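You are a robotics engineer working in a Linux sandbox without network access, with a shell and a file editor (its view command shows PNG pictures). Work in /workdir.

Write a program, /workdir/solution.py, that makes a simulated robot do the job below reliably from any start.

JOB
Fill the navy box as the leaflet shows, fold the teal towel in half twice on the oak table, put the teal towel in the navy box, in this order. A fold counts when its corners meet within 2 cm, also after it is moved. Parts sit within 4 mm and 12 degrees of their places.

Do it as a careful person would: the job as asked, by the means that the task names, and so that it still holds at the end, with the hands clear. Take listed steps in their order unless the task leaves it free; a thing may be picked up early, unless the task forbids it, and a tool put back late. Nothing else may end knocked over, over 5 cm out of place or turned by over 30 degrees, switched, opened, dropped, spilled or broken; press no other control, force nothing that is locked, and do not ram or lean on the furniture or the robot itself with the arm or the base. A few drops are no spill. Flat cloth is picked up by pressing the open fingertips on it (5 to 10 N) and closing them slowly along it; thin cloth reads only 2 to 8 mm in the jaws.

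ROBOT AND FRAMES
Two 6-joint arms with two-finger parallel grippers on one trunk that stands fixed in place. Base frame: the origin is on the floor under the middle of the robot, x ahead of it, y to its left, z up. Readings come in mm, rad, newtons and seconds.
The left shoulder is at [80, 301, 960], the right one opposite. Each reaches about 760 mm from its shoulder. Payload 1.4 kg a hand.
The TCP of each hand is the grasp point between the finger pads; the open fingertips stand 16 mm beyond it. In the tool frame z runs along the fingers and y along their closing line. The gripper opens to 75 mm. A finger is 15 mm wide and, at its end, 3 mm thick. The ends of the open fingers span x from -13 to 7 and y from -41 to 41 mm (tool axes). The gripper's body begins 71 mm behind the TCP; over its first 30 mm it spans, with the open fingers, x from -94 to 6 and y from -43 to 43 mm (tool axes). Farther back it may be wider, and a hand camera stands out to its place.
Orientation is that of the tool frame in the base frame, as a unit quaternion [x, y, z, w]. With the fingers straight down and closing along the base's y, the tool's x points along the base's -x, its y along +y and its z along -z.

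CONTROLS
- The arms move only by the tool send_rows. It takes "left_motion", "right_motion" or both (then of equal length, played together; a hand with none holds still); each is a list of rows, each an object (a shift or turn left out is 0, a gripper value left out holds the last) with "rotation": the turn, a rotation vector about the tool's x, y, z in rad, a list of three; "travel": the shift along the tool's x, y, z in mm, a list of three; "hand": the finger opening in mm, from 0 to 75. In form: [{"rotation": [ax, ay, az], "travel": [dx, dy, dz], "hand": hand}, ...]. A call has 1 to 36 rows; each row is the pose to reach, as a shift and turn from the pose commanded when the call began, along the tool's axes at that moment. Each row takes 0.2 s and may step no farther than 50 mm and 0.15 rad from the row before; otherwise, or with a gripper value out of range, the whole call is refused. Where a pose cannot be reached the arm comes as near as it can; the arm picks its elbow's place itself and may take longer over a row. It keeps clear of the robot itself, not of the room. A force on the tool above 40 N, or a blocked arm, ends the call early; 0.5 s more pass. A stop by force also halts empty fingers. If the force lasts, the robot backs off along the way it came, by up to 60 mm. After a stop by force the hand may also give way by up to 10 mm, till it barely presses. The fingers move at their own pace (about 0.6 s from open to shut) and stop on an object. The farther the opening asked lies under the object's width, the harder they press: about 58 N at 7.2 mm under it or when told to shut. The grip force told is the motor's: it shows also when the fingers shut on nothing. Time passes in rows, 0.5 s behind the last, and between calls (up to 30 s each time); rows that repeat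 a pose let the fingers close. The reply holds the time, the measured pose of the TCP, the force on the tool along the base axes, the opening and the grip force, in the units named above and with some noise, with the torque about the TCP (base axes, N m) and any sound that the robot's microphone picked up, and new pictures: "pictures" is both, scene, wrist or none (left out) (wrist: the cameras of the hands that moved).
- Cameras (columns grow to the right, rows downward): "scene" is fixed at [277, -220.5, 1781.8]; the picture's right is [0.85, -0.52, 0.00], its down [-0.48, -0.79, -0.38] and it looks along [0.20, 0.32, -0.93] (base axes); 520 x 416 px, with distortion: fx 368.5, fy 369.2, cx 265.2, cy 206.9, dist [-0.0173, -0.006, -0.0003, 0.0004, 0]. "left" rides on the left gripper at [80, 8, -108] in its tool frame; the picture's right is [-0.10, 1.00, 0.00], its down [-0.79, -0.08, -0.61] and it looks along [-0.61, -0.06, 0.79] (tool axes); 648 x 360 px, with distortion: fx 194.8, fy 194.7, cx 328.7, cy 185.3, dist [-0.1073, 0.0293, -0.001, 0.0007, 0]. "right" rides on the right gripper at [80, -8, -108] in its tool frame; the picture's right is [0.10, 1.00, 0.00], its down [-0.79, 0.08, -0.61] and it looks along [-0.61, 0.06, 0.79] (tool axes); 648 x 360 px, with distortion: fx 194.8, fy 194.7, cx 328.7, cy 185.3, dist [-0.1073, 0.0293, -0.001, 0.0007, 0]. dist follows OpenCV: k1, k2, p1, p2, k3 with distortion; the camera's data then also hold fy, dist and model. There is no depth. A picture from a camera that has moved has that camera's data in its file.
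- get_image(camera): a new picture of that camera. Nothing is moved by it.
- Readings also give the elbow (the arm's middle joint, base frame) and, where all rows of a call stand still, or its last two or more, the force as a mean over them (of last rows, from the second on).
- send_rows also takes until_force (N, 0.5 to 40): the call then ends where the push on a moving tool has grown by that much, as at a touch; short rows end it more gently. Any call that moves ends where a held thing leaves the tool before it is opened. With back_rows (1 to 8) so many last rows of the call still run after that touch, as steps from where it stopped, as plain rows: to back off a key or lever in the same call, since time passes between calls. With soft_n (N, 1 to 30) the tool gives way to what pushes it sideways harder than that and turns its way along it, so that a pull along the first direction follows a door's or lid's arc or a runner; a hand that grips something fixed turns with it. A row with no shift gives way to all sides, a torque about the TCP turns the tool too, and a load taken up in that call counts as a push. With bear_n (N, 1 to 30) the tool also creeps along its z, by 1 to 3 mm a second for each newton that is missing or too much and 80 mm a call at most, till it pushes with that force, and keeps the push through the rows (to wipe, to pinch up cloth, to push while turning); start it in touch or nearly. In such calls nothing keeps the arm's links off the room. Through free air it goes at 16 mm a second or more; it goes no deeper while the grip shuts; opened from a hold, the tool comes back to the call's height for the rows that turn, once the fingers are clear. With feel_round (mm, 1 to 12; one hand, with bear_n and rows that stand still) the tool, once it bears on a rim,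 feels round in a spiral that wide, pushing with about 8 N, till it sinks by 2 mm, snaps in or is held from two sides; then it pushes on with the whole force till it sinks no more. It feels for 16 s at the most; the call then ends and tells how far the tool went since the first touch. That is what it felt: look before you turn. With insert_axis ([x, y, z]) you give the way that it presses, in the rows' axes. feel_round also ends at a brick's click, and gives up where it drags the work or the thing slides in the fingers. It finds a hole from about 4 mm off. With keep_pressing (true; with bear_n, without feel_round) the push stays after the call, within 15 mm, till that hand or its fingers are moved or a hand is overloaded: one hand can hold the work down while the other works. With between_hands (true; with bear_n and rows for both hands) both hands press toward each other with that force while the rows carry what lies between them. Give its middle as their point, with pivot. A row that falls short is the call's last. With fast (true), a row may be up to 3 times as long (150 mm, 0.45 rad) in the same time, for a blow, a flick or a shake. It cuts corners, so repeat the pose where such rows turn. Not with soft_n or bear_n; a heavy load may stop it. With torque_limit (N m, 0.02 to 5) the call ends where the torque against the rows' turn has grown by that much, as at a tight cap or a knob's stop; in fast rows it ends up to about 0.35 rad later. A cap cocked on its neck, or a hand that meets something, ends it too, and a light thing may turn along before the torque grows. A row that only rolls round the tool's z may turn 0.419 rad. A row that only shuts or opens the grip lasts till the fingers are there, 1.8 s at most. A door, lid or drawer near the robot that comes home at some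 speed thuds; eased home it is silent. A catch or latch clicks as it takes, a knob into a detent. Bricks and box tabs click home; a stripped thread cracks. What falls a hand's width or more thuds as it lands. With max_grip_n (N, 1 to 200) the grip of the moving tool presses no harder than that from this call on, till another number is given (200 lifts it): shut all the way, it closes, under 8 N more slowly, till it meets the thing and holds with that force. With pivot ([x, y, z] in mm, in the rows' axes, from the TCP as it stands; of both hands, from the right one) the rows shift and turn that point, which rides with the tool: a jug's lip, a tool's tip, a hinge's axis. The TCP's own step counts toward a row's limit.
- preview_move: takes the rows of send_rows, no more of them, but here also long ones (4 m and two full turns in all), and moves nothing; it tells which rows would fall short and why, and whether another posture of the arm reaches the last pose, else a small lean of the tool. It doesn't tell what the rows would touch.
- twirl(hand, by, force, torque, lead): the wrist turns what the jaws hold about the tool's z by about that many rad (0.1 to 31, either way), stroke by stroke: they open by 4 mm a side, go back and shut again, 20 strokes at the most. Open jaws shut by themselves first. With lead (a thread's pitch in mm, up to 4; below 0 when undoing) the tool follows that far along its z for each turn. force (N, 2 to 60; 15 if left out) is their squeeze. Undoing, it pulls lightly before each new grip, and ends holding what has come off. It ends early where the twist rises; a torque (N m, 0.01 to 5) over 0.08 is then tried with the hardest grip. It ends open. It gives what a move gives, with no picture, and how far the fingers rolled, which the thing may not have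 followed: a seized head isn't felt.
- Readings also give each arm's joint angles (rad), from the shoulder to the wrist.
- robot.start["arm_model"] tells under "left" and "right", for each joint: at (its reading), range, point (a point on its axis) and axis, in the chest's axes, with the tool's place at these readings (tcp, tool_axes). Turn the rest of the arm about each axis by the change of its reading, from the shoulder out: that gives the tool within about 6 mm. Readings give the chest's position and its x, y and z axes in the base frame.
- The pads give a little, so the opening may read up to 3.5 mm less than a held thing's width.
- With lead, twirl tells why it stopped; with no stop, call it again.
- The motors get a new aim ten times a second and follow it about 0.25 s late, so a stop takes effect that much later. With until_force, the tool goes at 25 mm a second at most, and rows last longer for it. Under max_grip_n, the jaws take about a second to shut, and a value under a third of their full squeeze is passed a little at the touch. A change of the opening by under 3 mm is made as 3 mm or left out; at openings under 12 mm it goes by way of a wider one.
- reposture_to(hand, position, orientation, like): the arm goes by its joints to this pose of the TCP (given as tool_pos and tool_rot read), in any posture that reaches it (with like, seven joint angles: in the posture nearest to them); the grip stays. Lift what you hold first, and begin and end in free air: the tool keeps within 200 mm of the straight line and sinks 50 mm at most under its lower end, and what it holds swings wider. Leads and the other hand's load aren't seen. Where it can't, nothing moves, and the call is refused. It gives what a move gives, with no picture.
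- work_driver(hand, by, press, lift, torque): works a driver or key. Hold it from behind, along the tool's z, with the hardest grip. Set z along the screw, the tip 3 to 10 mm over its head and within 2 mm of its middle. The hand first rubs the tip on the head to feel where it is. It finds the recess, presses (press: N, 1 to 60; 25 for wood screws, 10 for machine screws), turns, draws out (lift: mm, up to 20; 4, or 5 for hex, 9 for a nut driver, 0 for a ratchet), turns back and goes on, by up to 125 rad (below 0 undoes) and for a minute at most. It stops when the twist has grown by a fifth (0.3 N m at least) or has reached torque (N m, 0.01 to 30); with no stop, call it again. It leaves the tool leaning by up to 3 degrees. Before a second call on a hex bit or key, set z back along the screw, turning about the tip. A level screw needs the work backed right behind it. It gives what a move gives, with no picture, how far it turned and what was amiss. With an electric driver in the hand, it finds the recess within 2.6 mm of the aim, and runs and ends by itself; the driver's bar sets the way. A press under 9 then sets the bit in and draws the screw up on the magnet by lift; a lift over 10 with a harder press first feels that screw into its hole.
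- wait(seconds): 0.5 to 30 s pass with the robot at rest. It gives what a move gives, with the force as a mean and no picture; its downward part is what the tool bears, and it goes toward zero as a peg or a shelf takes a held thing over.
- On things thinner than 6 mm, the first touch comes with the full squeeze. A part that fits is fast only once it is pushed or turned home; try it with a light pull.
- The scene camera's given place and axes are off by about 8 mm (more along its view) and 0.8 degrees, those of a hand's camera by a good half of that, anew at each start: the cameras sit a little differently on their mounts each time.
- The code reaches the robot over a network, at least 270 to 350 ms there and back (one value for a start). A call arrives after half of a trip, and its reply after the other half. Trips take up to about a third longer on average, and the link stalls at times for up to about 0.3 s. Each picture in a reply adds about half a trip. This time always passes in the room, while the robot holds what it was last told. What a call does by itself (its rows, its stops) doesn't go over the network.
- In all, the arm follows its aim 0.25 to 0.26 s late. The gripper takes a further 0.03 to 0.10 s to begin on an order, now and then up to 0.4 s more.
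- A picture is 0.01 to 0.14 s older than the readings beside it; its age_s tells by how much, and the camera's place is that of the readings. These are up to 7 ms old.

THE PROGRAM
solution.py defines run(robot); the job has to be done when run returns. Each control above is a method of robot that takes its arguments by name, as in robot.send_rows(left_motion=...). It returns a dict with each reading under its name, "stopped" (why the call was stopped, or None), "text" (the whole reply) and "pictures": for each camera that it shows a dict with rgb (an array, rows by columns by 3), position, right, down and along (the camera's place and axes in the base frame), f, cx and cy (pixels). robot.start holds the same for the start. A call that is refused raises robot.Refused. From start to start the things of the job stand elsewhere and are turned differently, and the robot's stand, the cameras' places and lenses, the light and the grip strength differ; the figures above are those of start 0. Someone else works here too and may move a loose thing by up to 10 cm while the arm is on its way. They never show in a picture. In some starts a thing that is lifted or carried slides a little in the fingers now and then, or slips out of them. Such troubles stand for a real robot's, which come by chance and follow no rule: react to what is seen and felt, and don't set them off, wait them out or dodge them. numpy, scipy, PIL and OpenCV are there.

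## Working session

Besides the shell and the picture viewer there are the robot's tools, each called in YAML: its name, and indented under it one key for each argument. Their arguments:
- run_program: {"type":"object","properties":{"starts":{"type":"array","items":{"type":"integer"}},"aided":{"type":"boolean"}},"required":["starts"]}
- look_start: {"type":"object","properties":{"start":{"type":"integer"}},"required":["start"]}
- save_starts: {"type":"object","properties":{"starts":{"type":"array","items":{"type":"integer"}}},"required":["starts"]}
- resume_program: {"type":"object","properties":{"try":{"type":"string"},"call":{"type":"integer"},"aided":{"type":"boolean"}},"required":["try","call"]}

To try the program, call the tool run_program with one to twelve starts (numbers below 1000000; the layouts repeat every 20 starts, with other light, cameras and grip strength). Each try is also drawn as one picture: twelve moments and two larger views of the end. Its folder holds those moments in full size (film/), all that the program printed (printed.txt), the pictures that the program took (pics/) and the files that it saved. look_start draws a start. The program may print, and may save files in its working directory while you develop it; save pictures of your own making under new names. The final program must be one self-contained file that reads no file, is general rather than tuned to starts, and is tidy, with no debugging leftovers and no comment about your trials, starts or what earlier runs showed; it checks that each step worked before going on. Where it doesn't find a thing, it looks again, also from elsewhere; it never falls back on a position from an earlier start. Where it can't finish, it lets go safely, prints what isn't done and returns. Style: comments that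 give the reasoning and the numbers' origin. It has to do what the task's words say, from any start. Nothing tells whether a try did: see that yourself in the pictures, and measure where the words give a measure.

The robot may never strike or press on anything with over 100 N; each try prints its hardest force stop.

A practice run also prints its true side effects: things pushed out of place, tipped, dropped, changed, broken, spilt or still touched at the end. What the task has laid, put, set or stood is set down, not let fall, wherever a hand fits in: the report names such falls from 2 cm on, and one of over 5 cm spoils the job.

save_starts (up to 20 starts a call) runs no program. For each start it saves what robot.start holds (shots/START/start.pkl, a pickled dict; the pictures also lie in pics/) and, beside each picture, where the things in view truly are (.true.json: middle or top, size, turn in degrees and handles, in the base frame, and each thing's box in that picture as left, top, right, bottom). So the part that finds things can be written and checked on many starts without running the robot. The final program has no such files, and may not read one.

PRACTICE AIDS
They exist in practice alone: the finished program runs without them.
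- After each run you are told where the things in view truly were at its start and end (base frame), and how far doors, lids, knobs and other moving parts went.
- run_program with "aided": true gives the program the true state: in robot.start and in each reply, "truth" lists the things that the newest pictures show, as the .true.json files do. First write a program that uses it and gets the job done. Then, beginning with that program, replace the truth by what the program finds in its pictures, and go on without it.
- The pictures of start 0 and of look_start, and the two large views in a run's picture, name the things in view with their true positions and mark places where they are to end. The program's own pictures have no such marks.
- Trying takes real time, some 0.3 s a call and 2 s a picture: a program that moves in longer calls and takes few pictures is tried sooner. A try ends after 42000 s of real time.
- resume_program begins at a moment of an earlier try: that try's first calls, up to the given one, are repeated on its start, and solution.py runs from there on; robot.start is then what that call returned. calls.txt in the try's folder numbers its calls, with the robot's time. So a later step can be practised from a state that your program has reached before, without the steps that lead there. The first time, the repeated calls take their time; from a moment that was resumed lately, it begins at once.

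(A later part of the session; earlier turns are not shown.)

View /workdir/view/a.png

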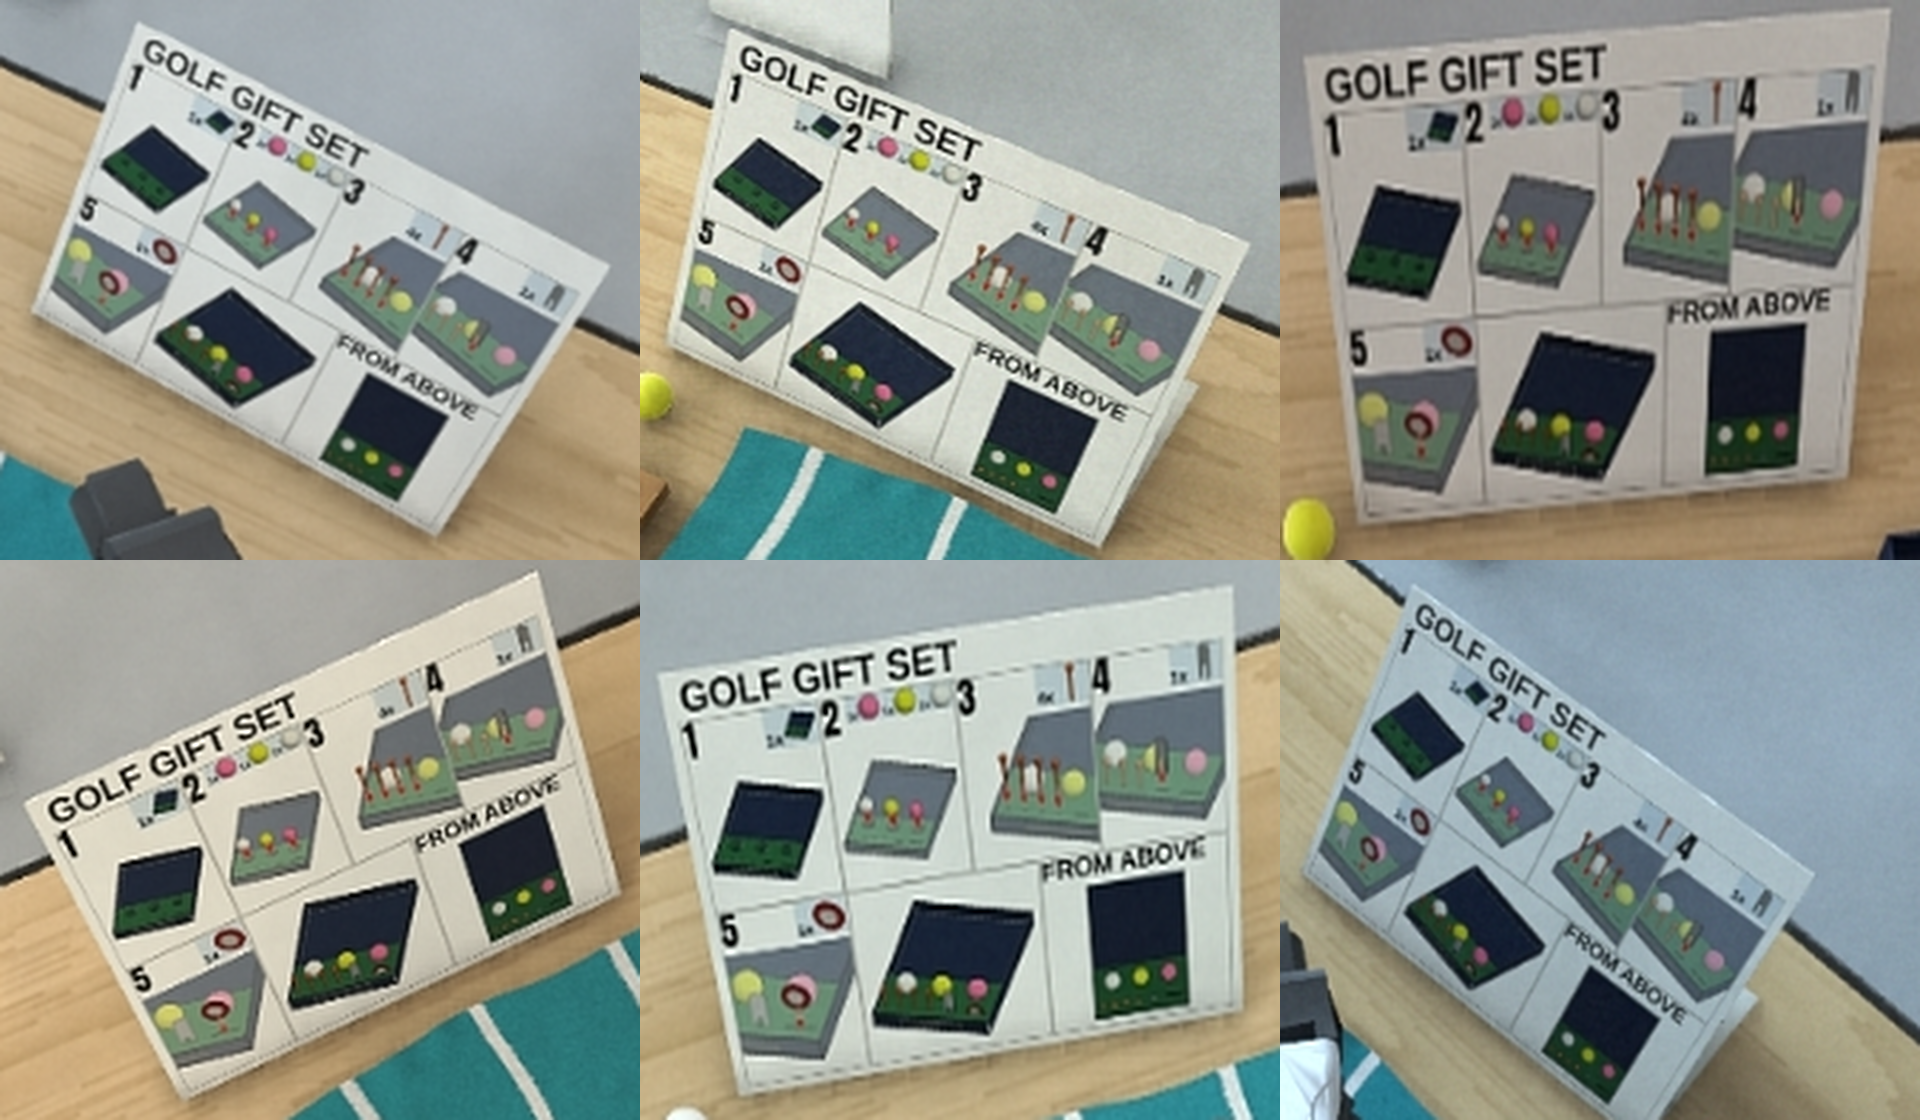

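```bash
cd /workdir; cat > dev/kin0.py <<'E'
import pickle,numpy as np
from scipy.spatial.transform import Rotation as Rot
np.set_printoptions(precision=3,suppress=True,linewidth=160)
def fk(m,q,pts=False):
    R=np.eye(3);t=np.zeros(3);P=[];A=[]
    for i in range(7):
        a=np.array(m['axis'][i]);p=np.array(m['point'][i])
        P.append(R@p+t);A.append(R@a)
        if np.linalg.norm(a)<.5: continue
        r=Rot.from_rotvec(a/np.linalg.norm(a)*(q[i]-m['at'][i])).as_matrix()
        t=t+R@(p-r@p);R=R@r
    if pts: return np.array(P),np.array(A),R@np.array(m['tcp'])+t,R@np.array(m['tool_axes']).T
    return R@np.array(m['tcp'])+t,R@np.array(m['tool_axes']).T
if __name__=='__main__':
  for s in [0,7]:
    d=pickle.load(open(f'shots/{s}/start.pkl','rb'))
    for h in ['left','right']:
        m=d['arm_model'][h]
        P,A,t,R=fk(m,[0,0,0,np.pi/2,np.pi/2,np.pi/2,0],True)
        print(h);print(np.hstack([P,A]));print(t);print(R)
E
python3 dev/kin0.py
```

```text
left
[[ 60.    300.    -40.9     0.      0.     -1.   ]
 [ 80.016 300.018  -0.     -0.      1.      0.   ]
 [ 80.016 300.018  -0.      0.      0.      0.   ]
 [ 80.009 299.994 264.011  -0.      1.     -0.   ]
 [325.02  299.956 324.002  -0.      1.     -0.   ]
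 [364.536 300.007 249.94    1.      0.     -0.   ]
 [324.956 300.011 214.702   0.      0.      1.   ]]
[280.97  300.024  83.663]
[[-1. -0. -0.]
 [-0.  1. -0.]
 [ 0. -0. -1.]]
right
[[  60.    -300.     -40.9      0.       0.       1.   ]
 [  80.039 -299.995    0.       0.       1.       0.   ]
 [  80.039 -299.995    0.       0.       0.       0.   ]
 [  79.967 -299.949  264.018    0.       1.      -0.   ]
 [ 325.028 -300.018  323.977    0.       1.      -0.   ]
 [ 364.503 -299.971  250.032   -1.       0.      -0.   ]
 [ 324.979 -300.005  214.677    0.      -0.      -1.   ]]
[ 281.077 -300.014   83.641]
[[-1.  0.  0.]
 [ 0.  1. -0.]
 [-0. -0. -1.]]
left
[[ 60.    300.    -40.9     0.      0.     -1.   ]
 [ 79.974 300.007   0.     -0.      1.      0.   ]
 [ 79.974 300.007   0.      0.      0.      0.   ]
 [ 80.043 300.007 264.039  -0.      1.     -0.   ]
 [325.042 300.001 323.975  -0.      1.      0.   ]
 [364.484 299.965 249.994   1.      0.      0.   ]
 [325.011 300.024 214.67   -0.      0.      1.   ]]
[281.069 300.024  83.738]
[[-1. -0.  0.]
 [-0.  1. -0.]
 [-0. -0. -1.]]
right
[[  60.    -300.     -40.9      0.       0.       1.   ]
 [  79.956 -299.923   -0.       0.       1.       0.   ]
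 [  79.956 -299.923   -0.       0.       0.       0.   ]
 [  80.02  -299.994  264.048    0.       1.       0.   ]
 [ 325.016 -300.033  323.943    0.       1.      -0.   ]
 [ 364.503 -300.05   249.937   -1.       0.      -0.   ]
 [ 325.011 -299.976  214.643    0.       0.      -1.   ]]
[ 281.027 -300.002   83.637]
[[-1.  0.  0.]
 [ 0.  1.  0.]
 [-0.  0. -1.]]
```

```bash
cd /workdir; cat > dev/base0.py <<'E'
import pickle, time
import numpy as np, cv2
from scipy.spatial.transform import Rotation as Rot
np.set_printoptions(precision=2,suppress=True,linewidth=170)
DOWN=np.diag([-1.,1,-1])
def rv(v): return Rot.from_rotvec(v).as_matrix()
def lg(R): return Rot.from_matrix(R).as_rotvec()
def Rz(d): return rv([0,0,np.radians(d)])
def Ry(d): return rv([0,np.radians(d),0])
def Rx(d): return rv([np.radians(d),0,0])
def ori(yaw=0,tilt=0,roll=0): return Rz(yaw)@Ry(-tilt)@Rz(roll)@DOWN
class X:
    def __init__(s,robot):
        s.r=robot; s.last=robot.start; s.log=[]
        s.cmd={h:list(s.pose(h)) for h in ('left','right')}
    def pose(s,h): return np.array(s.last[h+'_tool_pos']),Rot.from_quat(s.last[h+'_tool_rot']).as_matrix()
    def rec(s,tag,r):
        s.last=r; s.log.append((tag,{h:[a.copy() for a in s.cmd[h]] for h in s.cmd},r))
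    def move(s,h,p=None,R=None,hand=None,step=40,hold=0,tag='',**kw):
        p0,R0=s.cmd[h]
        p=p0 if p is None else np.array(p,float); R=R0 if R is None else R
        d=R0.T@(p-p0); w=lg(R0.T@R)
        n=int(max(1,np.ceil(np.linalg.norm(d)/step),np.ceil(np.linalg.norm(w)/.13)))
        rows=[{'travel':list(d*k/n),'rotation':list(w*k/n)} for k in range(1,n+1)]
        rows+= [dict(rows[-1]) for _ in range(hold)]
        if hand is not None:
            for r in rows: r['hand']=hand
        r=s.r.send_rows(**{h+'_motion':rows},**kw)
        s.cmd[h]=[p,R]; s.rec(tag,r)
        q,Q=s.pose(h)
        print(tag,h,'t',r['clock'],'cmd',p,'err',q-p,np.degrees(lg(Q@R.T)),'F',r[h+'_ft_force'],'w',r[h+'_gripper_width'],r['stopped'])
        return r
    def save(s): pickle.dump(s.log,open('log.pkl','wb'))
E
cat dev/base0.py - > solution.py <<'E'
def run(robot):
    x=X(robot)
    t0=time.time()
    print(robot.preview_move(left_motion=[{'travel':[-400,0,100]}]))
    r=x.move('left',[420,360,900],ori(),tag='L1',pictures='both'); print(r['text']); print(r.keys())
    x.move('left',tag='still',hold=3)
    x.move('left',[400,340,850],ori(),tag='L2',pictures='wrist')
    x.move('left',[450,340,850],ori(0,20),tag='L3',pictures='wrist')
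    x.move('left',[500,340,860],ori(0,0,90),tag='L4',pictures='wrist')
    x.move('left',[540,340,850],ori(0,10,90),tag='L5',pictures='wrist',hand=0,hold=3)
    x.move('left',[450,340,860],ori(0,0,0),tag='L6',pictures='wrist',hand=20)
    x.move('left',[500,340,860],ori(0,0,-90),tag='L7',pictures='wrist')
    x.move('left',[400,340,950],ori(),tag='L8',pictures='wrist')
    x.move('right',[430,-285,900],ori(),tag='R1',pictures='both')
    x.move('right',[430,-285,830],ori(),tag='R2',pictures='wrist')
    x.move('right',[410,-230,810],ori(),tag='R3',pictures='wrist',hand=10)
    for ax in range(3):
        for sg in (1,1,1,1,1,1,-1,-1,-1,-1,-1,-1):
            d=np.zeros(3);d[ax]=sg*1.5
            x.move('right',x.cmd['right'][0]+d,tag='step')
    x.move('right',[410,-340,830],ori(0,0,90),tag='R4',pictures='wrist')
    x.move('right',[410,-340,830],ori(0,0,0),tag='R5',pictures='wrist')
    x.move('right',[410,-340,830],ori(0,0,-90),tag='R6',pictures='wrist')
    print(time.time()-t0)
    x.save()
E
```

```text
(no output)
```

run_program:
  starts: [0]
  aided: true

```text
start 0: the program ran to its end; ended at 76 s after 52 calls; force stops 0; side effects: none; picture: runs/002_start0/film.png
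truly, at the start (base frame, mm): white gift ball middle [735.0, 385.0, 761.0], turned 12.0 degrees; yellow gift ball middle [394.0, 487.0, 761.0], turned -163.0 degrees; pink gift ball middle [489.0, 522.0, 761.0], turned -95.0 degrees; orange golf tee middle [384.0, 335.0, 781.0], turned -91.0 degrees; orange golf tee middle [419.0, 336.0, 781.0], turned -91.0 degrees; orange golf tee middle [455.0, 335.0, 781.0], turned -91.0 degrees; orange golf tee middle [491.0, 335.0, 781.0], turned -91.0 degrees; silver pitch repairer middle [539.0, 333.0, 782.0], turned -91.0 degrees; red ball marker middle [589.0, 333.0, 766.0], turned -91.0 degrees; teal towel middle [502.0, 53.0, 743.0], its own corners [[360.0, 252.0, 743.0], [357.0, -129.0, 743.0], [635.0, -141.0, 743.0], [638.0, 240.0, 745.0]], 100% lying open; oak table top [690.0, 50.0, 740.0], turned -90.0 degrees; navy box top [611.0, -285.0, 746.0], turned -90.0 degrees; wooden stock block middle [491.0, 372.0, 751.0], turned -91.0 degrees; navy box middle [550.0, -285.0, 757.0], turned -90.0 degrees
truly, at the end (base frame, mm): white gift ball middle [735.0, 385.0, 761.0], turned 12.0 degrees; yellow gift ball middle [394.0, 487.0, 761.0], turned -163.0 degrees; pink gift ball middle [489.0, 522.0, 761.0], turned -95.0 degrees; orange golf tee middle [384.0, 335.0, 781.0], turned -91.0 degrees; orange golf tee middle [419.0, 336.0, 781.0], turned -91.0 degrees; orange golf tee middle [455.0, 335.0, 781.0], turned -91.0 degrees; orange golf tee middle [491.0, 335.0, 781.0], turned -91.0 degrees; silver pitch repairer middle [539.0, 333.0, 782.0], turned -91.0 degrees; red ball marker middle [589.0, 333.0, 766.0], turned -91.0 degrees; teal towel middle [502.0, 53.0, 743.0], its own corners [[360.0, 252.0, 743.0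], [357.0, -129.0, 743.0], [635.0, -141.0, 743.0], [638.0, 240.0, 745.0]], 100% lying open; oak table top [690.0, 50.0, 740.0], turned -90.0 degrees; navy box top [611.0, -285.0, 746.0], turned -90.0 degrees; navy box middle [550.0, -285.0, 757.0], turned -90.0 degrees; wooden stock block middle [491.0, 372.0, 751.0], turned -91.0 degrees
10.] err [-1.7 -1.7 -1. ] [-0.23  0.34  0.23] F [-0.1, 0.5, 0.3] w 10.1 None
step right t 48.1 cmd [ 410.  -222.5  810. ] err [-1.7 -0.9 -1. ] [-0.23  0.34  0.11] F [-0.1, 0.4, 0.3] w 10.1 None
step right t 49.2 cmd [ 410. -224.  810.] err [-1.6 -0.5 -0.9] [-0.23  0.34  0.  ] F [-0.5, 0.1, -0.1] w 10.1 None
step right t 50.2 cmd [ 410.  -225.5  810. ] err [-1.6  1.  -0.9] [-0.23  0.34  0.11] F [-0.5, 0.6, 0.3] w 10.1 None
step right t 51.2 cmd [ 410. -227.  810.] err [-0.7  0.8 -0.6] [-0.23  0.23  0.11] F [0.6, 0.2, -0.5] w 10.1 None
step right t 52.2 cmd [ 410.  -228.5  810. ] err [-0.3  1.4 -0.8] [-0.23  0.23  0.  ] F [0.8, 0.6, 0.3] w 10.1 None
step right t 53.2 cmd [ 410. -230.  810.] err [-0.5  1.8 -0.4] [-0.23  0.23  0.  ] F [0.6, 0.6, -0.5] w 10.1 None
step right t 54.2 cmd [ 410.  -230.   811.5] err [-0.4  2.  -0.8] [-0.23  0.23  0.  ] F [0.3, 0.4, -0.5] w 10.1 None
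step right t 55.2 cmd [ 410. -230.  813.] err [-0.6  2.6 -1.5] [-0.23  0.23  0.23] F [-0.1, 0.2, -1.3] w 10.1 None
step right t 56.3 cmd [ 410.  -230.   814.5] err [-1.2  1.7 -3.1] [-0.23  0.46  0.11] F [0.1, 0.1, -0.8] w 10.1 None
step right t 57.3 cmd [ 410. -230.  816.] err [-1.4  1.1 -2.7] [-0.23  0.46  0.  ] F [2.2, -0.3, 0.2] w 10.1 None
step right t 58.3 cmd [ 410.  -230.   817.5] err [-2.1  2.3 -3. ] [-0.34  0.46  0.23] F [1.4, 0.2, -1.2] w 10.1 None
step right t 59.3 cmd [ 410. -230.  819.] err [-1.   1.6 -2.9] [-0.23  0.11  0.11] F [1.6, -0.1, 0.1] w 10.1 None
step right t 60.3 cmd [ 410.  -230.   817.5] err [-1.   1.8 -1.6] [-0.23  0.23  0.11] F [-0.2, 0.9, -0.3] w 10.1 None
step right t 61.4 cmd [ 410. -230.  816.] err [-0.9  1.7 -0.3] [-0.23  0.11  0.11] F [0.0, 0.5, -1.0] w 10.1 None
step right t 62.4 cmd [ 410.  -230.   814.5] err [-0.1  1.1  0.9] [-0.11  0.    0.11] F [-1.9, 0.0, 0.2] w 10.1 None
step right t 63.4 cmd [ 410. -230.  813.] err [0.2 1.  2. ] [-0.11 -0.11  0.  ] F [-0.4, -0.7, -0.5] w 10.1 None
step right t 64.4 cmd [ 410.  -230.   811.5] err [0.8 1.5 3. ] [-0.11 -0.34  0.11] F [-0.1, 0.5, 0.8] w 10.1 None
step right t 65.4 cmd [ 410. -230.  810.] err [0.5 1.3 2.5] [-0.11 -0.11  0.11] F [-0.4, -0.6, -0.5] w 10.1 None
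R4 right t 68.8 cmd [ 410. -340.  830.] err [ 1.3  0.3 -0.5] [0.16 0.32 0.  ] F [1.9, 0.4, 0.6] w 10.1 None
R5 right t 72.4 cmd [ 410. -340.  830.] err [-0.6  0.2  1.3] [ 0.   -0.46  0.69] F [-0.8, 0.5, 1.4] w 10.1 None
R6 right t 76.0 cmd [ 410. -340.  830.] err [ 0.3  1.1 -0.8] [0.08 0.24 0.65] F [0.7, -0.6, 1.0] w 10.1 None
44.81076431274414
```

```bash
cd /workdir; ls runs/002_start0 runs/002_start0/pics | head -30; head -c 7000 runs/002_start0/printed.txt; head -5 runs/002_start0/calls.txt
```

```text
runs/002_start0:
calls.txt
film
film.png
log.pkl
pics
printed.txt
solution.py

runs/002_start0/pics:
000_left.json
000_left.png
000_right.json
000_right.png
000_scene.json
000_scene.png
002_left.json
002_left.png
002_scene.json
002_scene.png
004_left.json
004_left.png
005_left.json
005_left.png
006_left.json
006_left.png
008_left.json
008_left.png
009_left.json
009_left.png
{'stopped': None, 'text': 'left hand would fall short: row 1 (row 1: joint 4 at its end (1 is at the shoulder); short by 298.0 mm and 0.0 rad; no clear posture reaches the last pose from here)', 'left hand would fall short': 'row 1 (row 1: joint 4 at its end (1 is at the shoulder); short by 298.0 mm and 0.0 rad; no clear posture reaches the last pose from here)', 'truth': [{'name': 'white gift ball', 'centre': [735.0, 385.0, 761.0], 'size': [43.0, 43.0, 43.0], 'yaw': 12.0, 'tilt': 0, 'foot_top_z': [740.0, 783.0]}, {'name': 'yellow gift ball', 'centre': [394.0, 487.0, 761.0], 'size': [43.0, 43.0, 43.0], 'yaw': -163.0, 'tilt': 0, 'foot_top_z': [740.0, 783.0]}, {'name': 'pink gift ball', 'centre': [489.0, 522.0, 761.0], 'size': [43.0, 43.0, 43.0], 'yaw': -95.0, 'tilt': 0, 'foot_top_z': [740.0, 783.0]}, {'name': 'orange golf tee', 'centre': [384.0, 335.0, 781.0], 'size': [12.0, 12.0, 70.0], 'yaw': -91.0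, 'tilt': 2, 'foot_top_z': [746.0, 816.0]}, {'name': 'orange golf tee', 'centre': [419.0, 336.0, 781.0], 'size': [12.0, 12.0, 70.0], 'yaw': -91.0, 'tilt': 2, 'foot_top_z': [746.0, 816.0]}, {'name': 'orange golf tee', 'centre': [455.0, 335.0, 781.0], 'size': [12.0, 12.0, 70.0], 'yaw': -91.0, 'tilt': 2, 'foot_top_z': [746.0, 816.0]}, {'name': 'orange golf tee', 'centre': [491.0, 335.0, 781.0], 'size': [12.0, 12.0, 70.0], 'yaw': -91.0, 'tilt': 2, 'foot_top_z': [746.0, 816.0]}, {'name': 'silver pitch repairer', 'centre': [539.0, 333.0, 782.0], 'size': [22.0, 4.0, 72.0], 'yaw': -91.0, 'tilt': 2, 'foot_top_z': [746.0, 818.0]}, {'name': 'red ball marker', 'centre': [589.0, 333.0, 766.0], 'size': [40.0, 40.0, 4.0], 'yaw': -91.0, 'tilt': 92, 'foot_top_z': [746.0, 786.0]}, {'name': 'teal towel', 'centre': [502.0, 53.0, 743.0], 'corners': [[357.0, -129.0, 743.0], [635.0, -141.0, 743.0], [638.0, 240.0, 745.0], [360.0, 252.0, 743.0]], 'top_z': 746.0, 'own_corners': [[360.0, 252.0, 743.0], [357.0, -129.0, 743.0], [635.0, -141.0, 743.0], [638.0, 240.0, 745.0]], 'lies_open': 1.0}, {'name': 'oak table', 'top': [690.0, 50.0, 740.0], 'size': [1280.0, 680.0], 'yaw': -90.0}, {'name': 'navy box', 'top': [611.0, -285.0, 746.0], 'size': [238.0, 196.0], 'yaw': -90.0}, {'name': 'wooden stock block', 'centre': [491.0, 372.0, 751.0], 'size': [145.0, 250.0, 22.0], 'yaw': -91.0, 'tilt': 0, 'foot_top_z': [740.0, 762.0]}, {'name': 'navy box', 'centre': [550.0, -285.0, 757.0], 'size': [250.0, 330.0, 34.0], 'yaw': -90.0, 'tilt': 0, 'foot_top_z': [740.0, 774.0]}], 'pictures': {}}
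L1 left t 2.0 cmd [420. 360. 900.] err [-2.2 -0.5  0.7] [ 0.23  0.11 -0.11] F [-2.9, -1.2, -0.8] w 74.9 None
clock: 2.0
left_tool_pos: [417.8, 359.5, 900.7]
left_tool_rot: [0.001, 1.0, 0.002, -0.001]
left_ft_force: [-2.9, -1.2, -0.8]
left_ft_torque: [0.01, -0.03, 0.03]
left_gripper_width: 74.9
left_finger_force: 0.1
left_joint angles: [-0.145, 0.55, 0.0, 1.438, 1.155, 1.576, -0.147]
left_elbow: [216.2, 323.0, 1185.1]
right_tool_pos: [271.3, -15.1, 960.2]
right_tool_rot: [-0.002, 1.0, 0.002, -0.003]
right_ft_force: [0.9, 0.3, -0.8]
right_ft_torque: [-0.01, 0.0, 0.0]
right_gripper_width: 74.9
right_finger_force: 0.0
right_joint angles: [0.838, 0.433, 0.0, 1.375, 1.335, 1.566, 0.834]
right_elbow: [147.1, -203.0, 1200.1]
left joints allow a turn about the tool's z of: [1.92, -2.269]
chest position: [0.2, -0.0, 959.8]
chest axes: [[1.0, 0.0, 0.0], [0.0, 1.0, 0.0], [0.0, 0.0, 1.0]]
dict_keys(['stopped', 'text', 'clock', 'left_tool_pos', 'left_tool_rot', 'left_ft_force', 'left_ft_torque', 'left_gripper_width', 'left_finger_force', 'left_joint angles', 'left_elbow', 'right_tool_pos', 'right_tool_rot', 'right_ft_force', 'right_ft_torque', 'right_gripper_width', 'right_finger_force', 'right_joint angles', 'right_elbow', "left joints allow a turn about the tool's z of", 'chest position', 'chest axes', 'truth', 'pictures'])
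still left t 3.9 cmd [420. 360. 900.] err [-1.9 -0.6  0.8] [0.23 0.   0.  ] F [-0.9, -0.8, 0.0] w 74.9 None
L2 left t 5.2 cmd [400. 340. 850.] err [ 0.4  1.7 -1.9] [0.11 0.23 0.  ] F [-0.7, -0.1, 0.5] w 74.9 None
L3 left t 6.7 cmd [450. 340. 850.] err [-0.9  1.6 -1. ] [ 0.02  0.55 -0.11] F [2.0, -0.2, 0.3] w 74.9 None
L4 left t 10.4 cmd [500. 340. 860.] err [-0.2 -0.2  0.6] [ 0.49 -0.16 -0.49] F [-2.1, -0.3, 0.3] w 74.9 None
L5 left t 12.4 cmd [540. 340. 850.] err [-1.3  1.6  1. ] [ 0.17 -0.06 -0.07] F [-0.6, -0.3, 0.9] w 0.0 None
L6 left t 15.9 cmd [450. 340. 860.] err [ 1.5 -0.1 -1.3] [-0.34  0.23  0.34] F [2.0, 0.7, -0.7] w 20.0 None
L7 left t 19.5 cmd [500. 340. 860.] err [-1.1  1.8 -2.5] [-0.    0.32  0.65] F [2.0, -0.2, -0.2] w 20.0 None
L8 left t 23.1 cmd [400. 340. 950.] err [ 2.6 -0.8 -1.5] [ 0.11  0.   -0.46] F [2.1, 0.2, 0.1] w 20.0 None
R1 right t 25.7 cmd [ 430. -285.  900.] err [-0.4  2.5  2.1] [0.   0.   0.11] F [-2.0, 0.3, 0.5] w 74.9 None
R2 right t 27.2 cmd [ 430. -285.  830.] err [1.7 0.9 2.9] [-0.11 -0.34  0.  ] F [0.8, 0.9, 0.9] w 74.9 None
R3 right t 28.6 cmd [ 410. -230.  810.] err [ 1.9 -0.8 -1.1] [-0.23  0.11  0.34] F [0.0, 0.3, 0.3] w 10.1 None
step right t 29.8 cmd [ 411.5 -230.   810. ] err [-0.1 -0.7 -0.9] [-0.23  0.23  0.34] F [-0.4, -0.2, -0.4] w 10.1 None
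step right t 30.8 cmd [ 413. -230.  810.] err [ 0.4 -0.5 -0.1] [-0.23  0.    0.34] F [-1.7, -0.3, 0.5] w 10.1 None
step right t 31.8 cmd [ 414.5 -230.   810. ] err [ 0.  -0.6  0.5] [-0.11 -0.11  0.34] F [-2.0, -0.2, 0.7] w 10.1 None
step right t 32.8 cmd [ 416. -230.  810.] err [-0.1  0.5  1.1] [-0.11 -0.23  0.34] F [-1.2, -1.1, -0.1] w 10.1 None
step right t 33.8 cmd [ 417.5 -230.   810. ] err [0.1 0.4 0.9] [-0.11 -0.23  0.34] F [-0.9, -1.2, 0.1] w 10.1 None
step right t 34.9 cmd [ 419. -230.  810.] err [ 0.2 -0.2  1. ] [-0.11 -0.23  0.23] F [-2.0, -0.9, 0.3] w 10.1 None
step right t 35.9 cmd [ 417.5 -230.   810. ] err [1.7 0.1 1. ] [-0.11 -0.34  0.23] F [-0.3, 0.2, -0.8] w 10.1 None
step right t 36.9 cmd [ 416. -230.  810.] err [ 0.8  0.  -0.2] [-0.23  0.11  0.23] F [-1.1, 0.2, -1.2] w 10.1 None
step right t 37.9 cmd [ 414.5 -230.   810. ] err [ 0.9 -0.1 -0.8] [-0.23  0.23  0.34] F [0.3, 0.4, -1.1] w 10.1 None
step right t 38.9 cmd [ 413. -230.  810.] err [ 0.2 -0.2 -1.5] [-0.23  0.34  0.34] F [1.3, 0.5, -1.1] w 10.1 None
step right t 39.9 cmd [ 411.5 -230.   810. ] err [ 0.  -0.8 -1. ] [-0.23  0.34  0.23] F [2.8, 0.6, 0.1] w 10.1 None
step right t 40.9 cmd [ 410. -230.  810.] err [-0.1 -1.3 -0.9] [-0.23  0.34  0.11] F [2.1, 0.5, -0.2] w 10.1 None
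step right t 42.0 cmd [ 410.  -228.5  810. ] err [-0.4 -1.1 -1.1] [-0.23  0.34  0.23] F [2.5, -0.4, 0.2] w 10.1 None
step right t 43.0 cmd [ 410. -227.  810.] err [-0.5 -1.3 -1.2] [-0.23  0.34  0.23] F [-0.4, 0.7, -0.5] w 10.1 None
step right t 44.0 cmd [ 410.  -225.5  810. ] err [-1. -1. -1.] [-0.23  0.34  0.23] F [1.2, -0.7, 0.0] w 10.1 None
step right t 45.1 cmd [ 410. -224.  810.] err [-1.6 -1.7 -1.1] [-0.23  0.34  0.23] F [-2.4, -1.5, 0.5] w 10.1 None
step right t 46.1 cmd [ 410.  -222.5  810. ] err [-1.4 -1.5 -1.1] [-0.23  0.34  0.23] F [0.2, -0.2, -0.9] w 10.1 None
step right t 47.1 cmd [ 41 0.2 s preview_move
2 2.0 s send_rows
3 3.9 s send_rows
4 5.2 s send_rows
5 6.7 s send_rows
```

```bash
cd /workdir; cat > dev/show.py <<'E'
import pickle,cv2,numpy as np,sys
def mont(ims,cols,out='view/a.png',sc=1):
    ims=[cv2.resize(i,None,fx=sc,fy=sc,interpolation=cv2.INTER_CUBIC) if sc!=1 else i for i in ims]
    H=max(i.shape[0] for i in ims);W=max(i.shape[1] for i in ims)
    rows=(len(ims)+cols-1)//cols
    o=np.zeros((rows*H,cols*W,3),np.uint8)
    for k,i in enumerate(ims):
        if i.ndim==2: i=np.dstack([i]*3)
        o[k//cols*H:k//cols*H+i.shape[0],k%cols*W:k%cols*W+i.shape[1]]=i
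    cv2.imwrite(out,o)
def lab(im,t):
    im=np.ascontiguousarray(im).copy();cv2.putText(im,str(t),(4,16),0,.55,(0,0,0),3);cv2.putText(im,str(t),(4,16),0,.55,(0,255,255),1);return im
E
python3 - <<'E'
import sys;sys.path.insert(0,'dev')
from show import *
L=pickle.load(open('runs/002_start0/log.pkl','rb'))
ims=[lab(p['rgb'][:,:,::-1],t) for t,c,r in L for k,p in r['pictures'].items() if k!='scene']
mont(ims[:8]+ims[8:9],3,'view/a.png');mont(ims[9:],3,'view/b.png')
E
```

```text
(no output)
```

View /workdir/view/a.png

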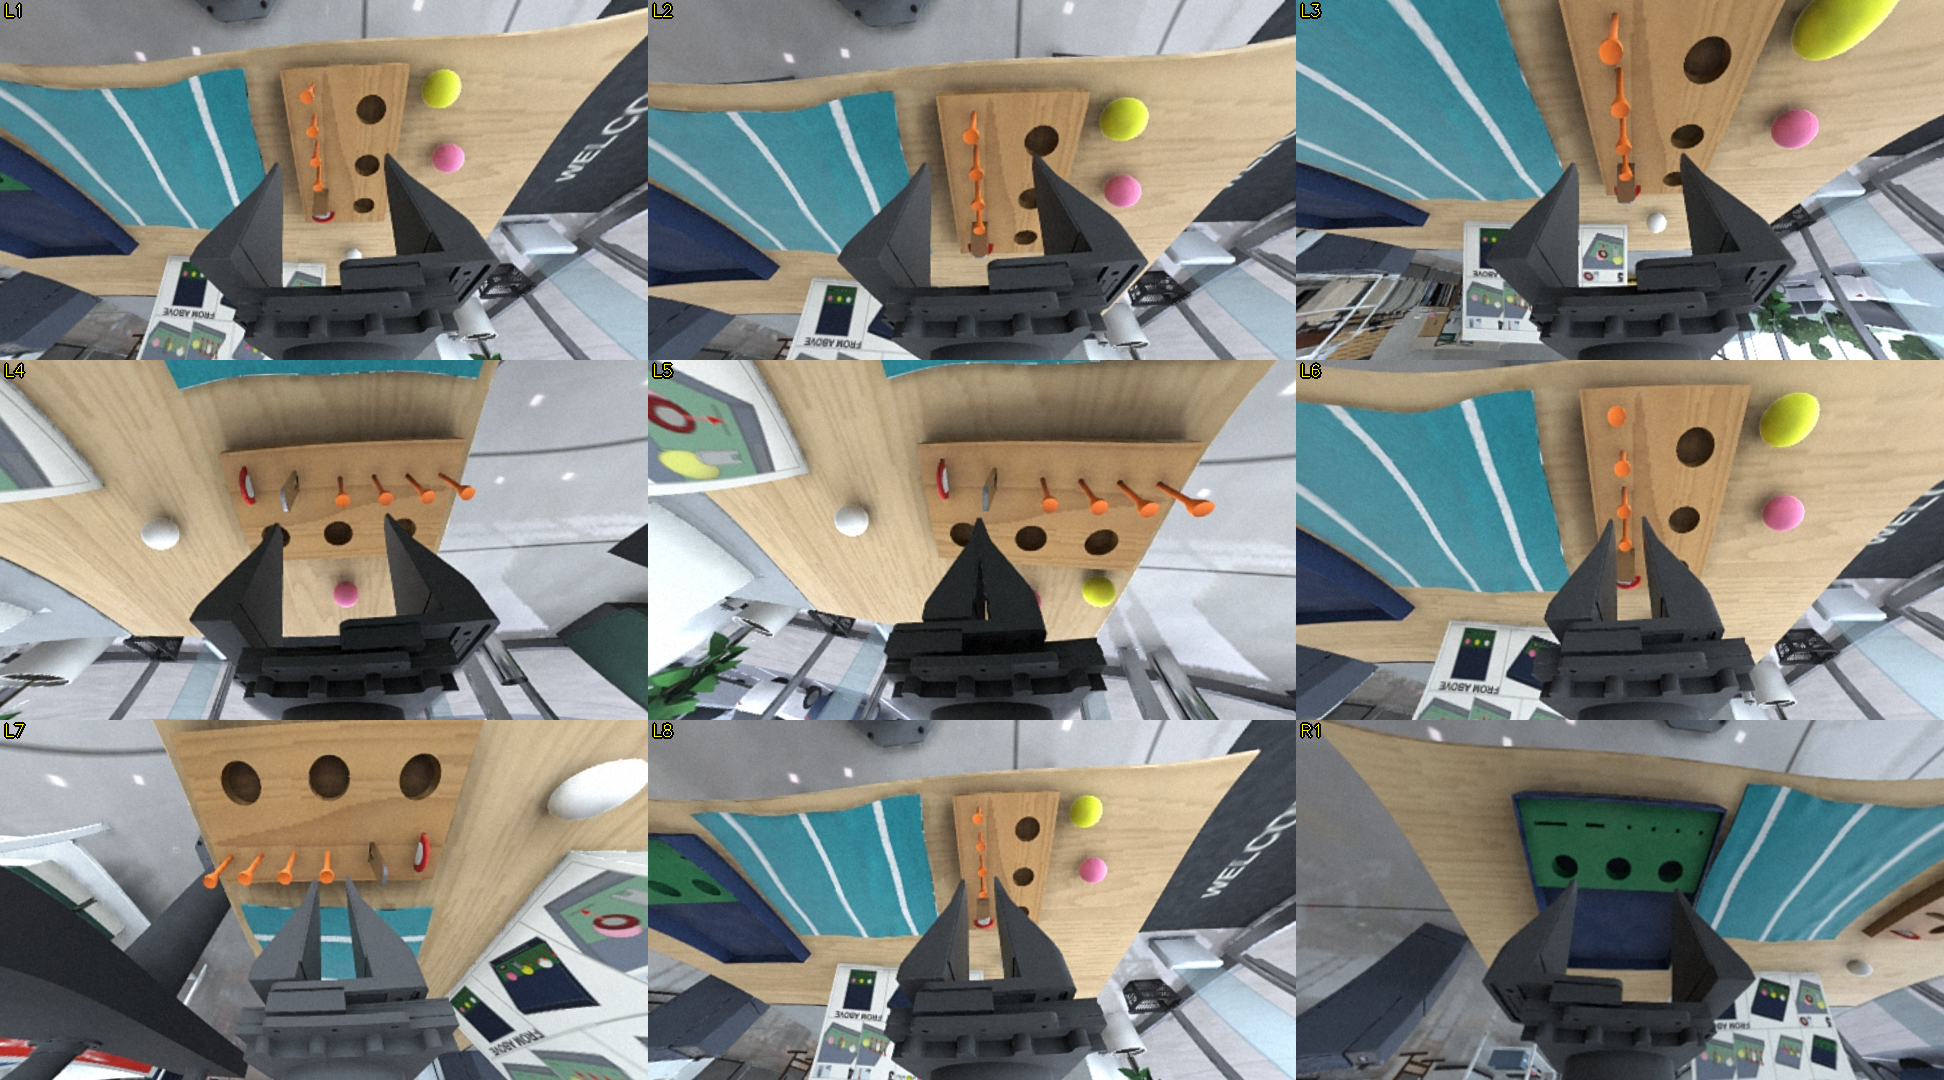

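View /workdir/view/b.png

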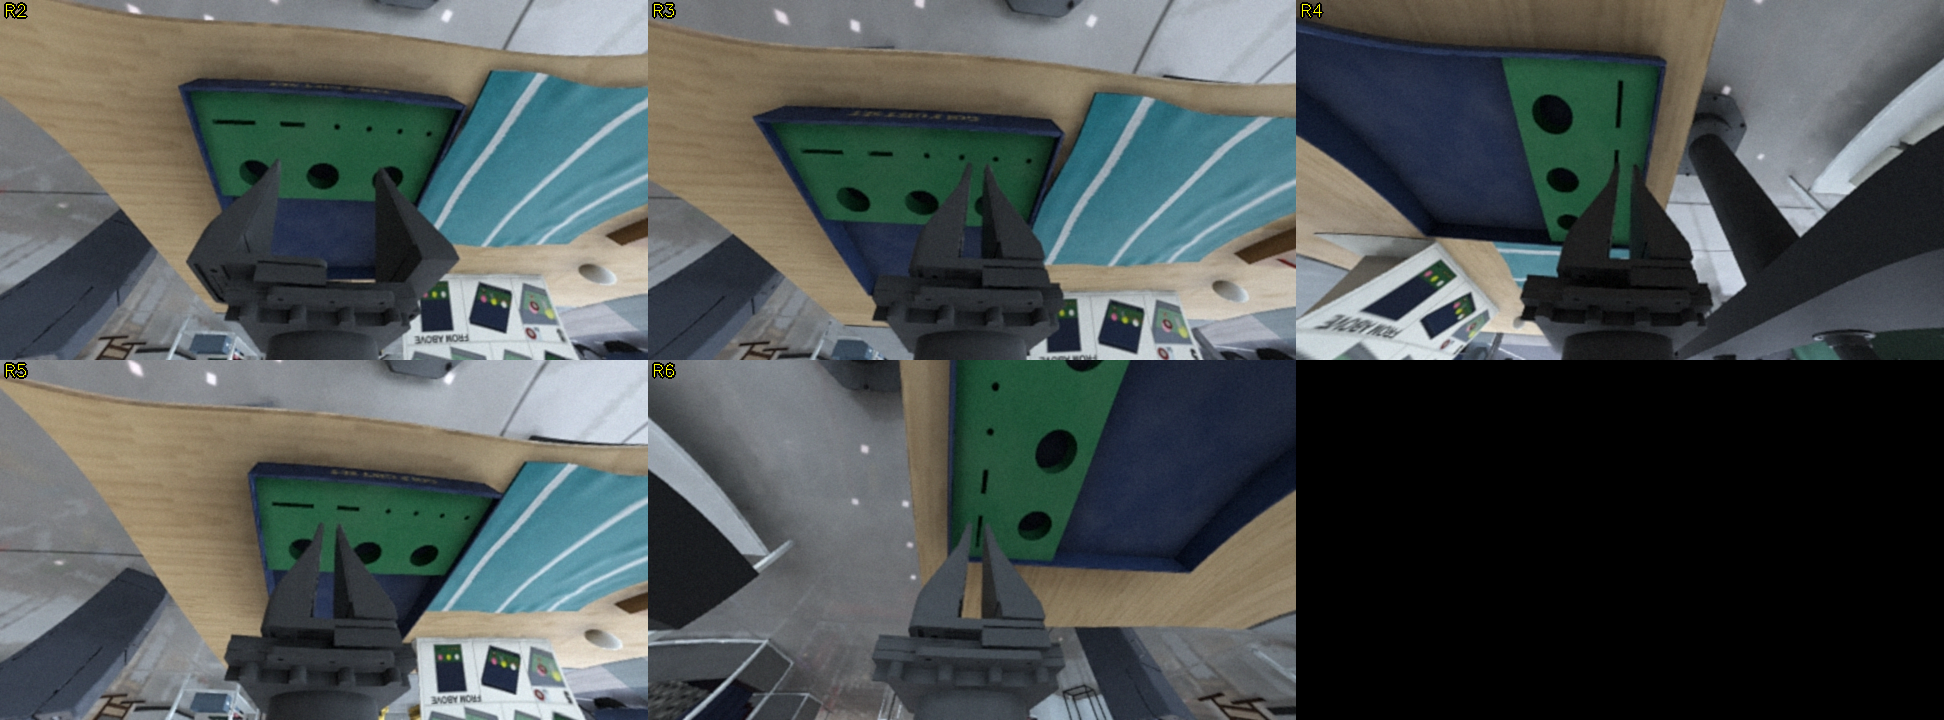

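```bash
cd /workdir; python3 - <<'E'
import sys;sys.path.insert(0,'dev')
from show import *
L=pickle.load(open('runs/002_start0/log.pkl','rb'))
P={t:p['rgb'][:,:,::-1] for t,c,r in L for k,p in r['pictures'].items() if k!='scene'}
mont([P['L5'][70:210,260:580],P['L7'][20:180,180:500],P['R2'][70:210,170:490],P['L3'][0:210,240:440]],2,sc=3)
E
```

```text
(no output)
```

View /workdir/view/a.png

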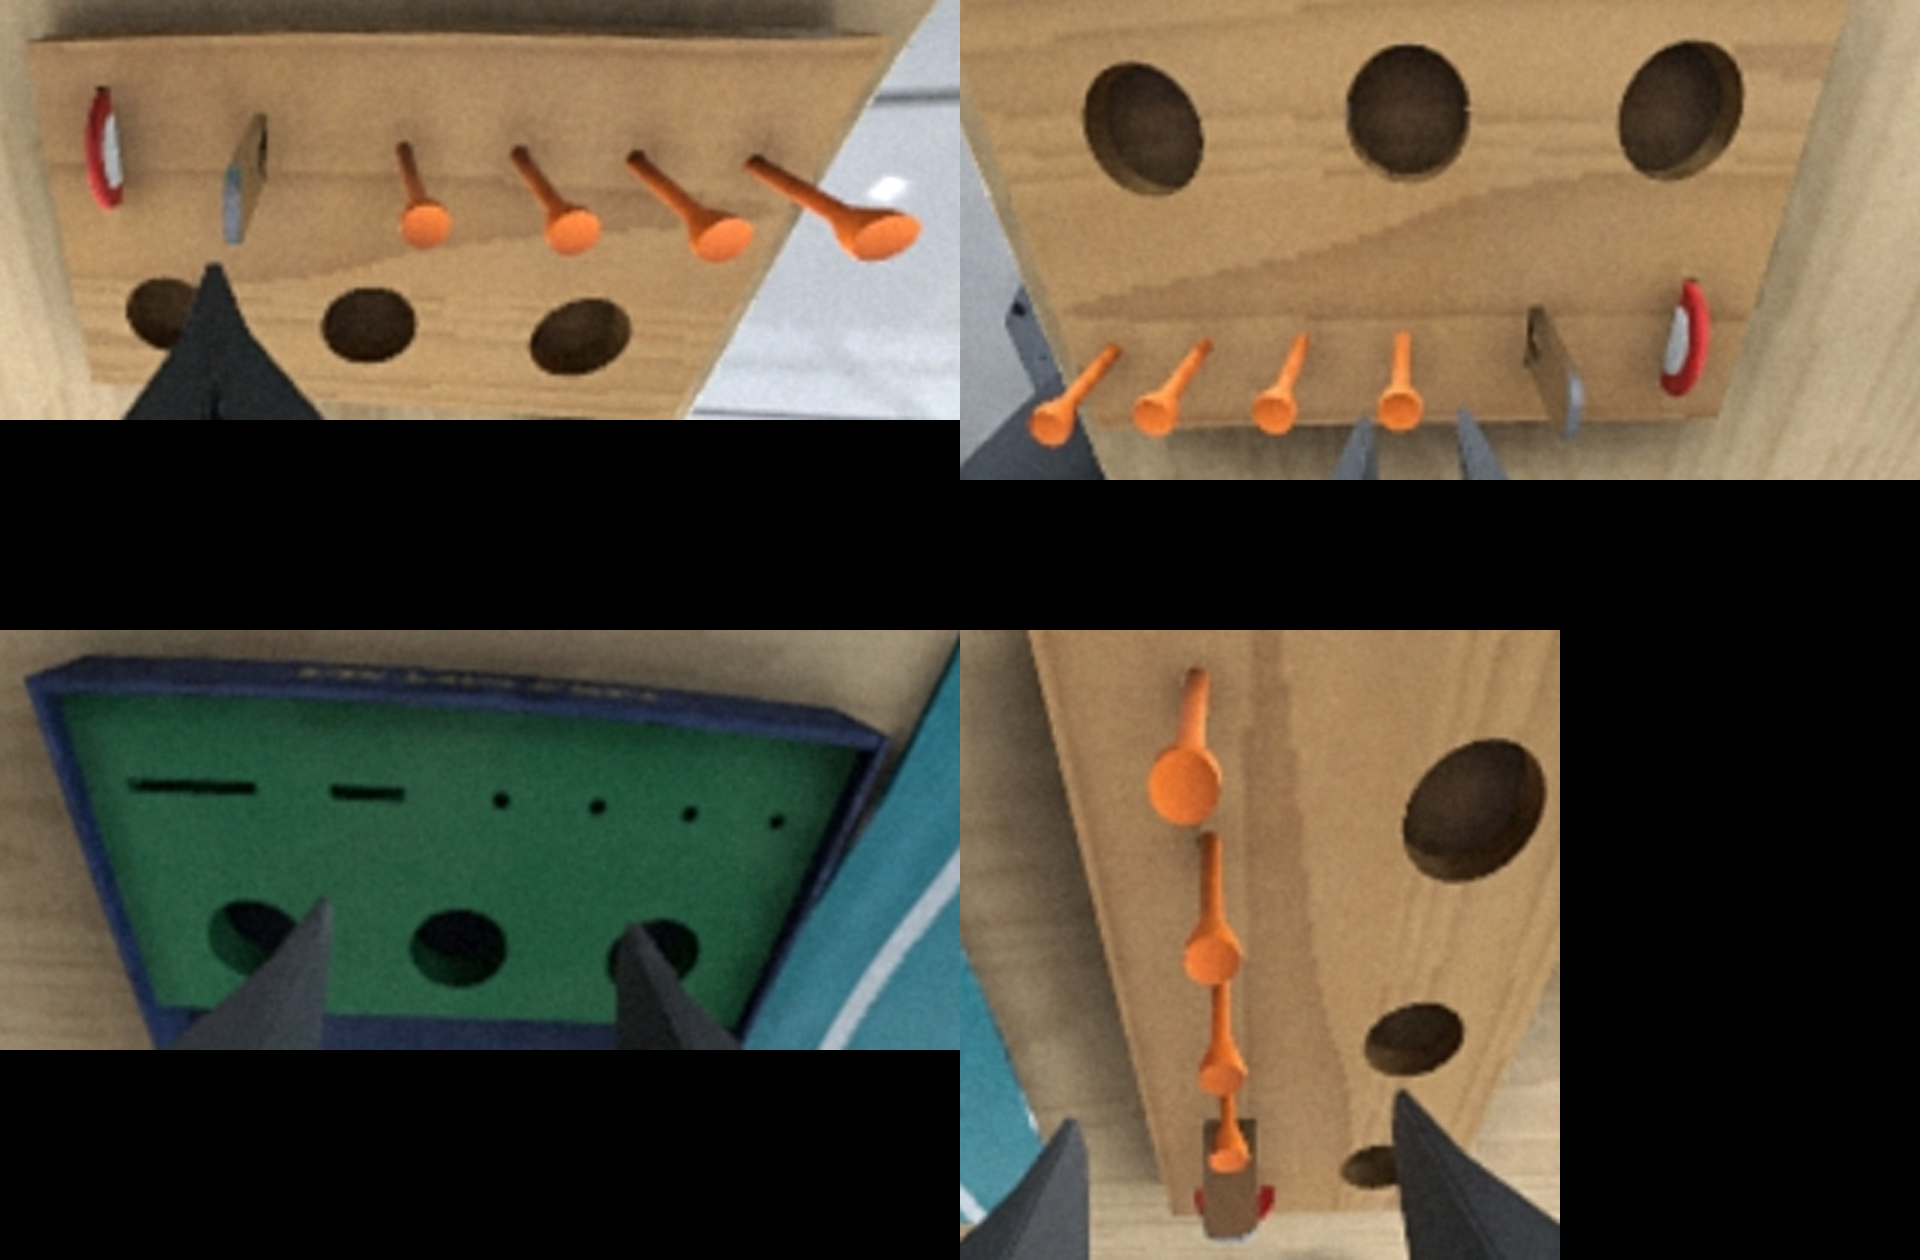

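```bash
cd /workdir; cat > dev/cam0.py <<'E'
import numpy as np,cv2
from scipy.spatial.transform import Rotation as Rot
class Cam:
    def __init__(s,p):
        s.rgb=p['rgb'];s.t=np.array(p['position'],float)
        R=np.array([p['right'],p['down'],p['along']],float).T
        u,_,v=np.linalg.svd(R);s.R=u@v
        s.f=np.array([p['f'],p.get('fy',p['f'])]);s.c=np.array([p['cx'],p['cy']]);s.d=np.array(p['dist'])
    def dist(s,n):
        x,y=n[...,0],n[...,1];r=x*x+y*y;k1,k2,p1,p2,k3=s.d
        g=1+r*(k1+r*(k2+r*k3))
        return np.stack([x*g+2*p1*x*y+p2*(r+2*x*x),y*g+p1*(r+2*y*y)+2*p2*x*y],-1)
    def proj(s,P,R=None,t=None):
        q=(np.asarray(P,float)-(s.t if t is None else t))@(s.R if R is None else R)
        return s.dist(q[...,:2]/np.maximum(q[...,2:],1e-3))*s.f+s.c
    def ray(s,uv):
        d=(np.asarray(uv,float)-s.c)/s.f;n=d.copy()
        for _ in range(30): n=n+.8*(d-s.dist(n))
        return np.concatenate([n,np.ones(n.shape[:-1]+(1,))],-1)@s.R.T
    def hit(s,uv,z):
        r=s.ray(uv);return s.t+r*((z-s.t[2])/r[...,2:])
    def rect(s,x0,x1,y0,y1,z,res=1.):
        xs=np.arange(x1,x0,-res);ys=np.arange(y1,y0,-res)
        X,Y=np.meshgrid(xs,ys,indexing='ij')
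        uv=s.proj(np.stack([X,Y,np.full_like(X,z)],-1)).astype(np.float32)
        return cv2.remap(s.rgb,uv[...,0],uv[...,1],cv2.INTER_CUBIC)
E
python3 - <<'E'
import sys;sys.path.insert(0,'dev')
from show import *;from cam0 import *
L=pickle.load(open('runs/002_start0/log.pkl','rb'))
P={t:Cam(p) for t,c,r in L for k,p in r['pictures'].items() if k!='scene'}
S=Cam(L[0][2]['pictures']['scene'])
ims=[]
for k,c in [('S',S)]+[(k,P[k]) for k in ['R1','R2','R3','R4','R5','R6']]:
    im=c.rect(350,550,-440,-130,762,.5)[:,:,::-1].copy()
    im=np.clip(im*1.6,0,255).astype(np.uint8)
    cv2.rectangle(im,(60,0),(560,330),(0,0,255))
    ims.append(lab(im,k))
for k in ['L1','L4']:
    im=P[k].rect(350,650,250,470,762,.5)[:,:,::-1].copy();im=np.rot90(im).copy()
    ims.append(lab(im,k))
mont(ims,3)
E
```

```text
(no output)
```

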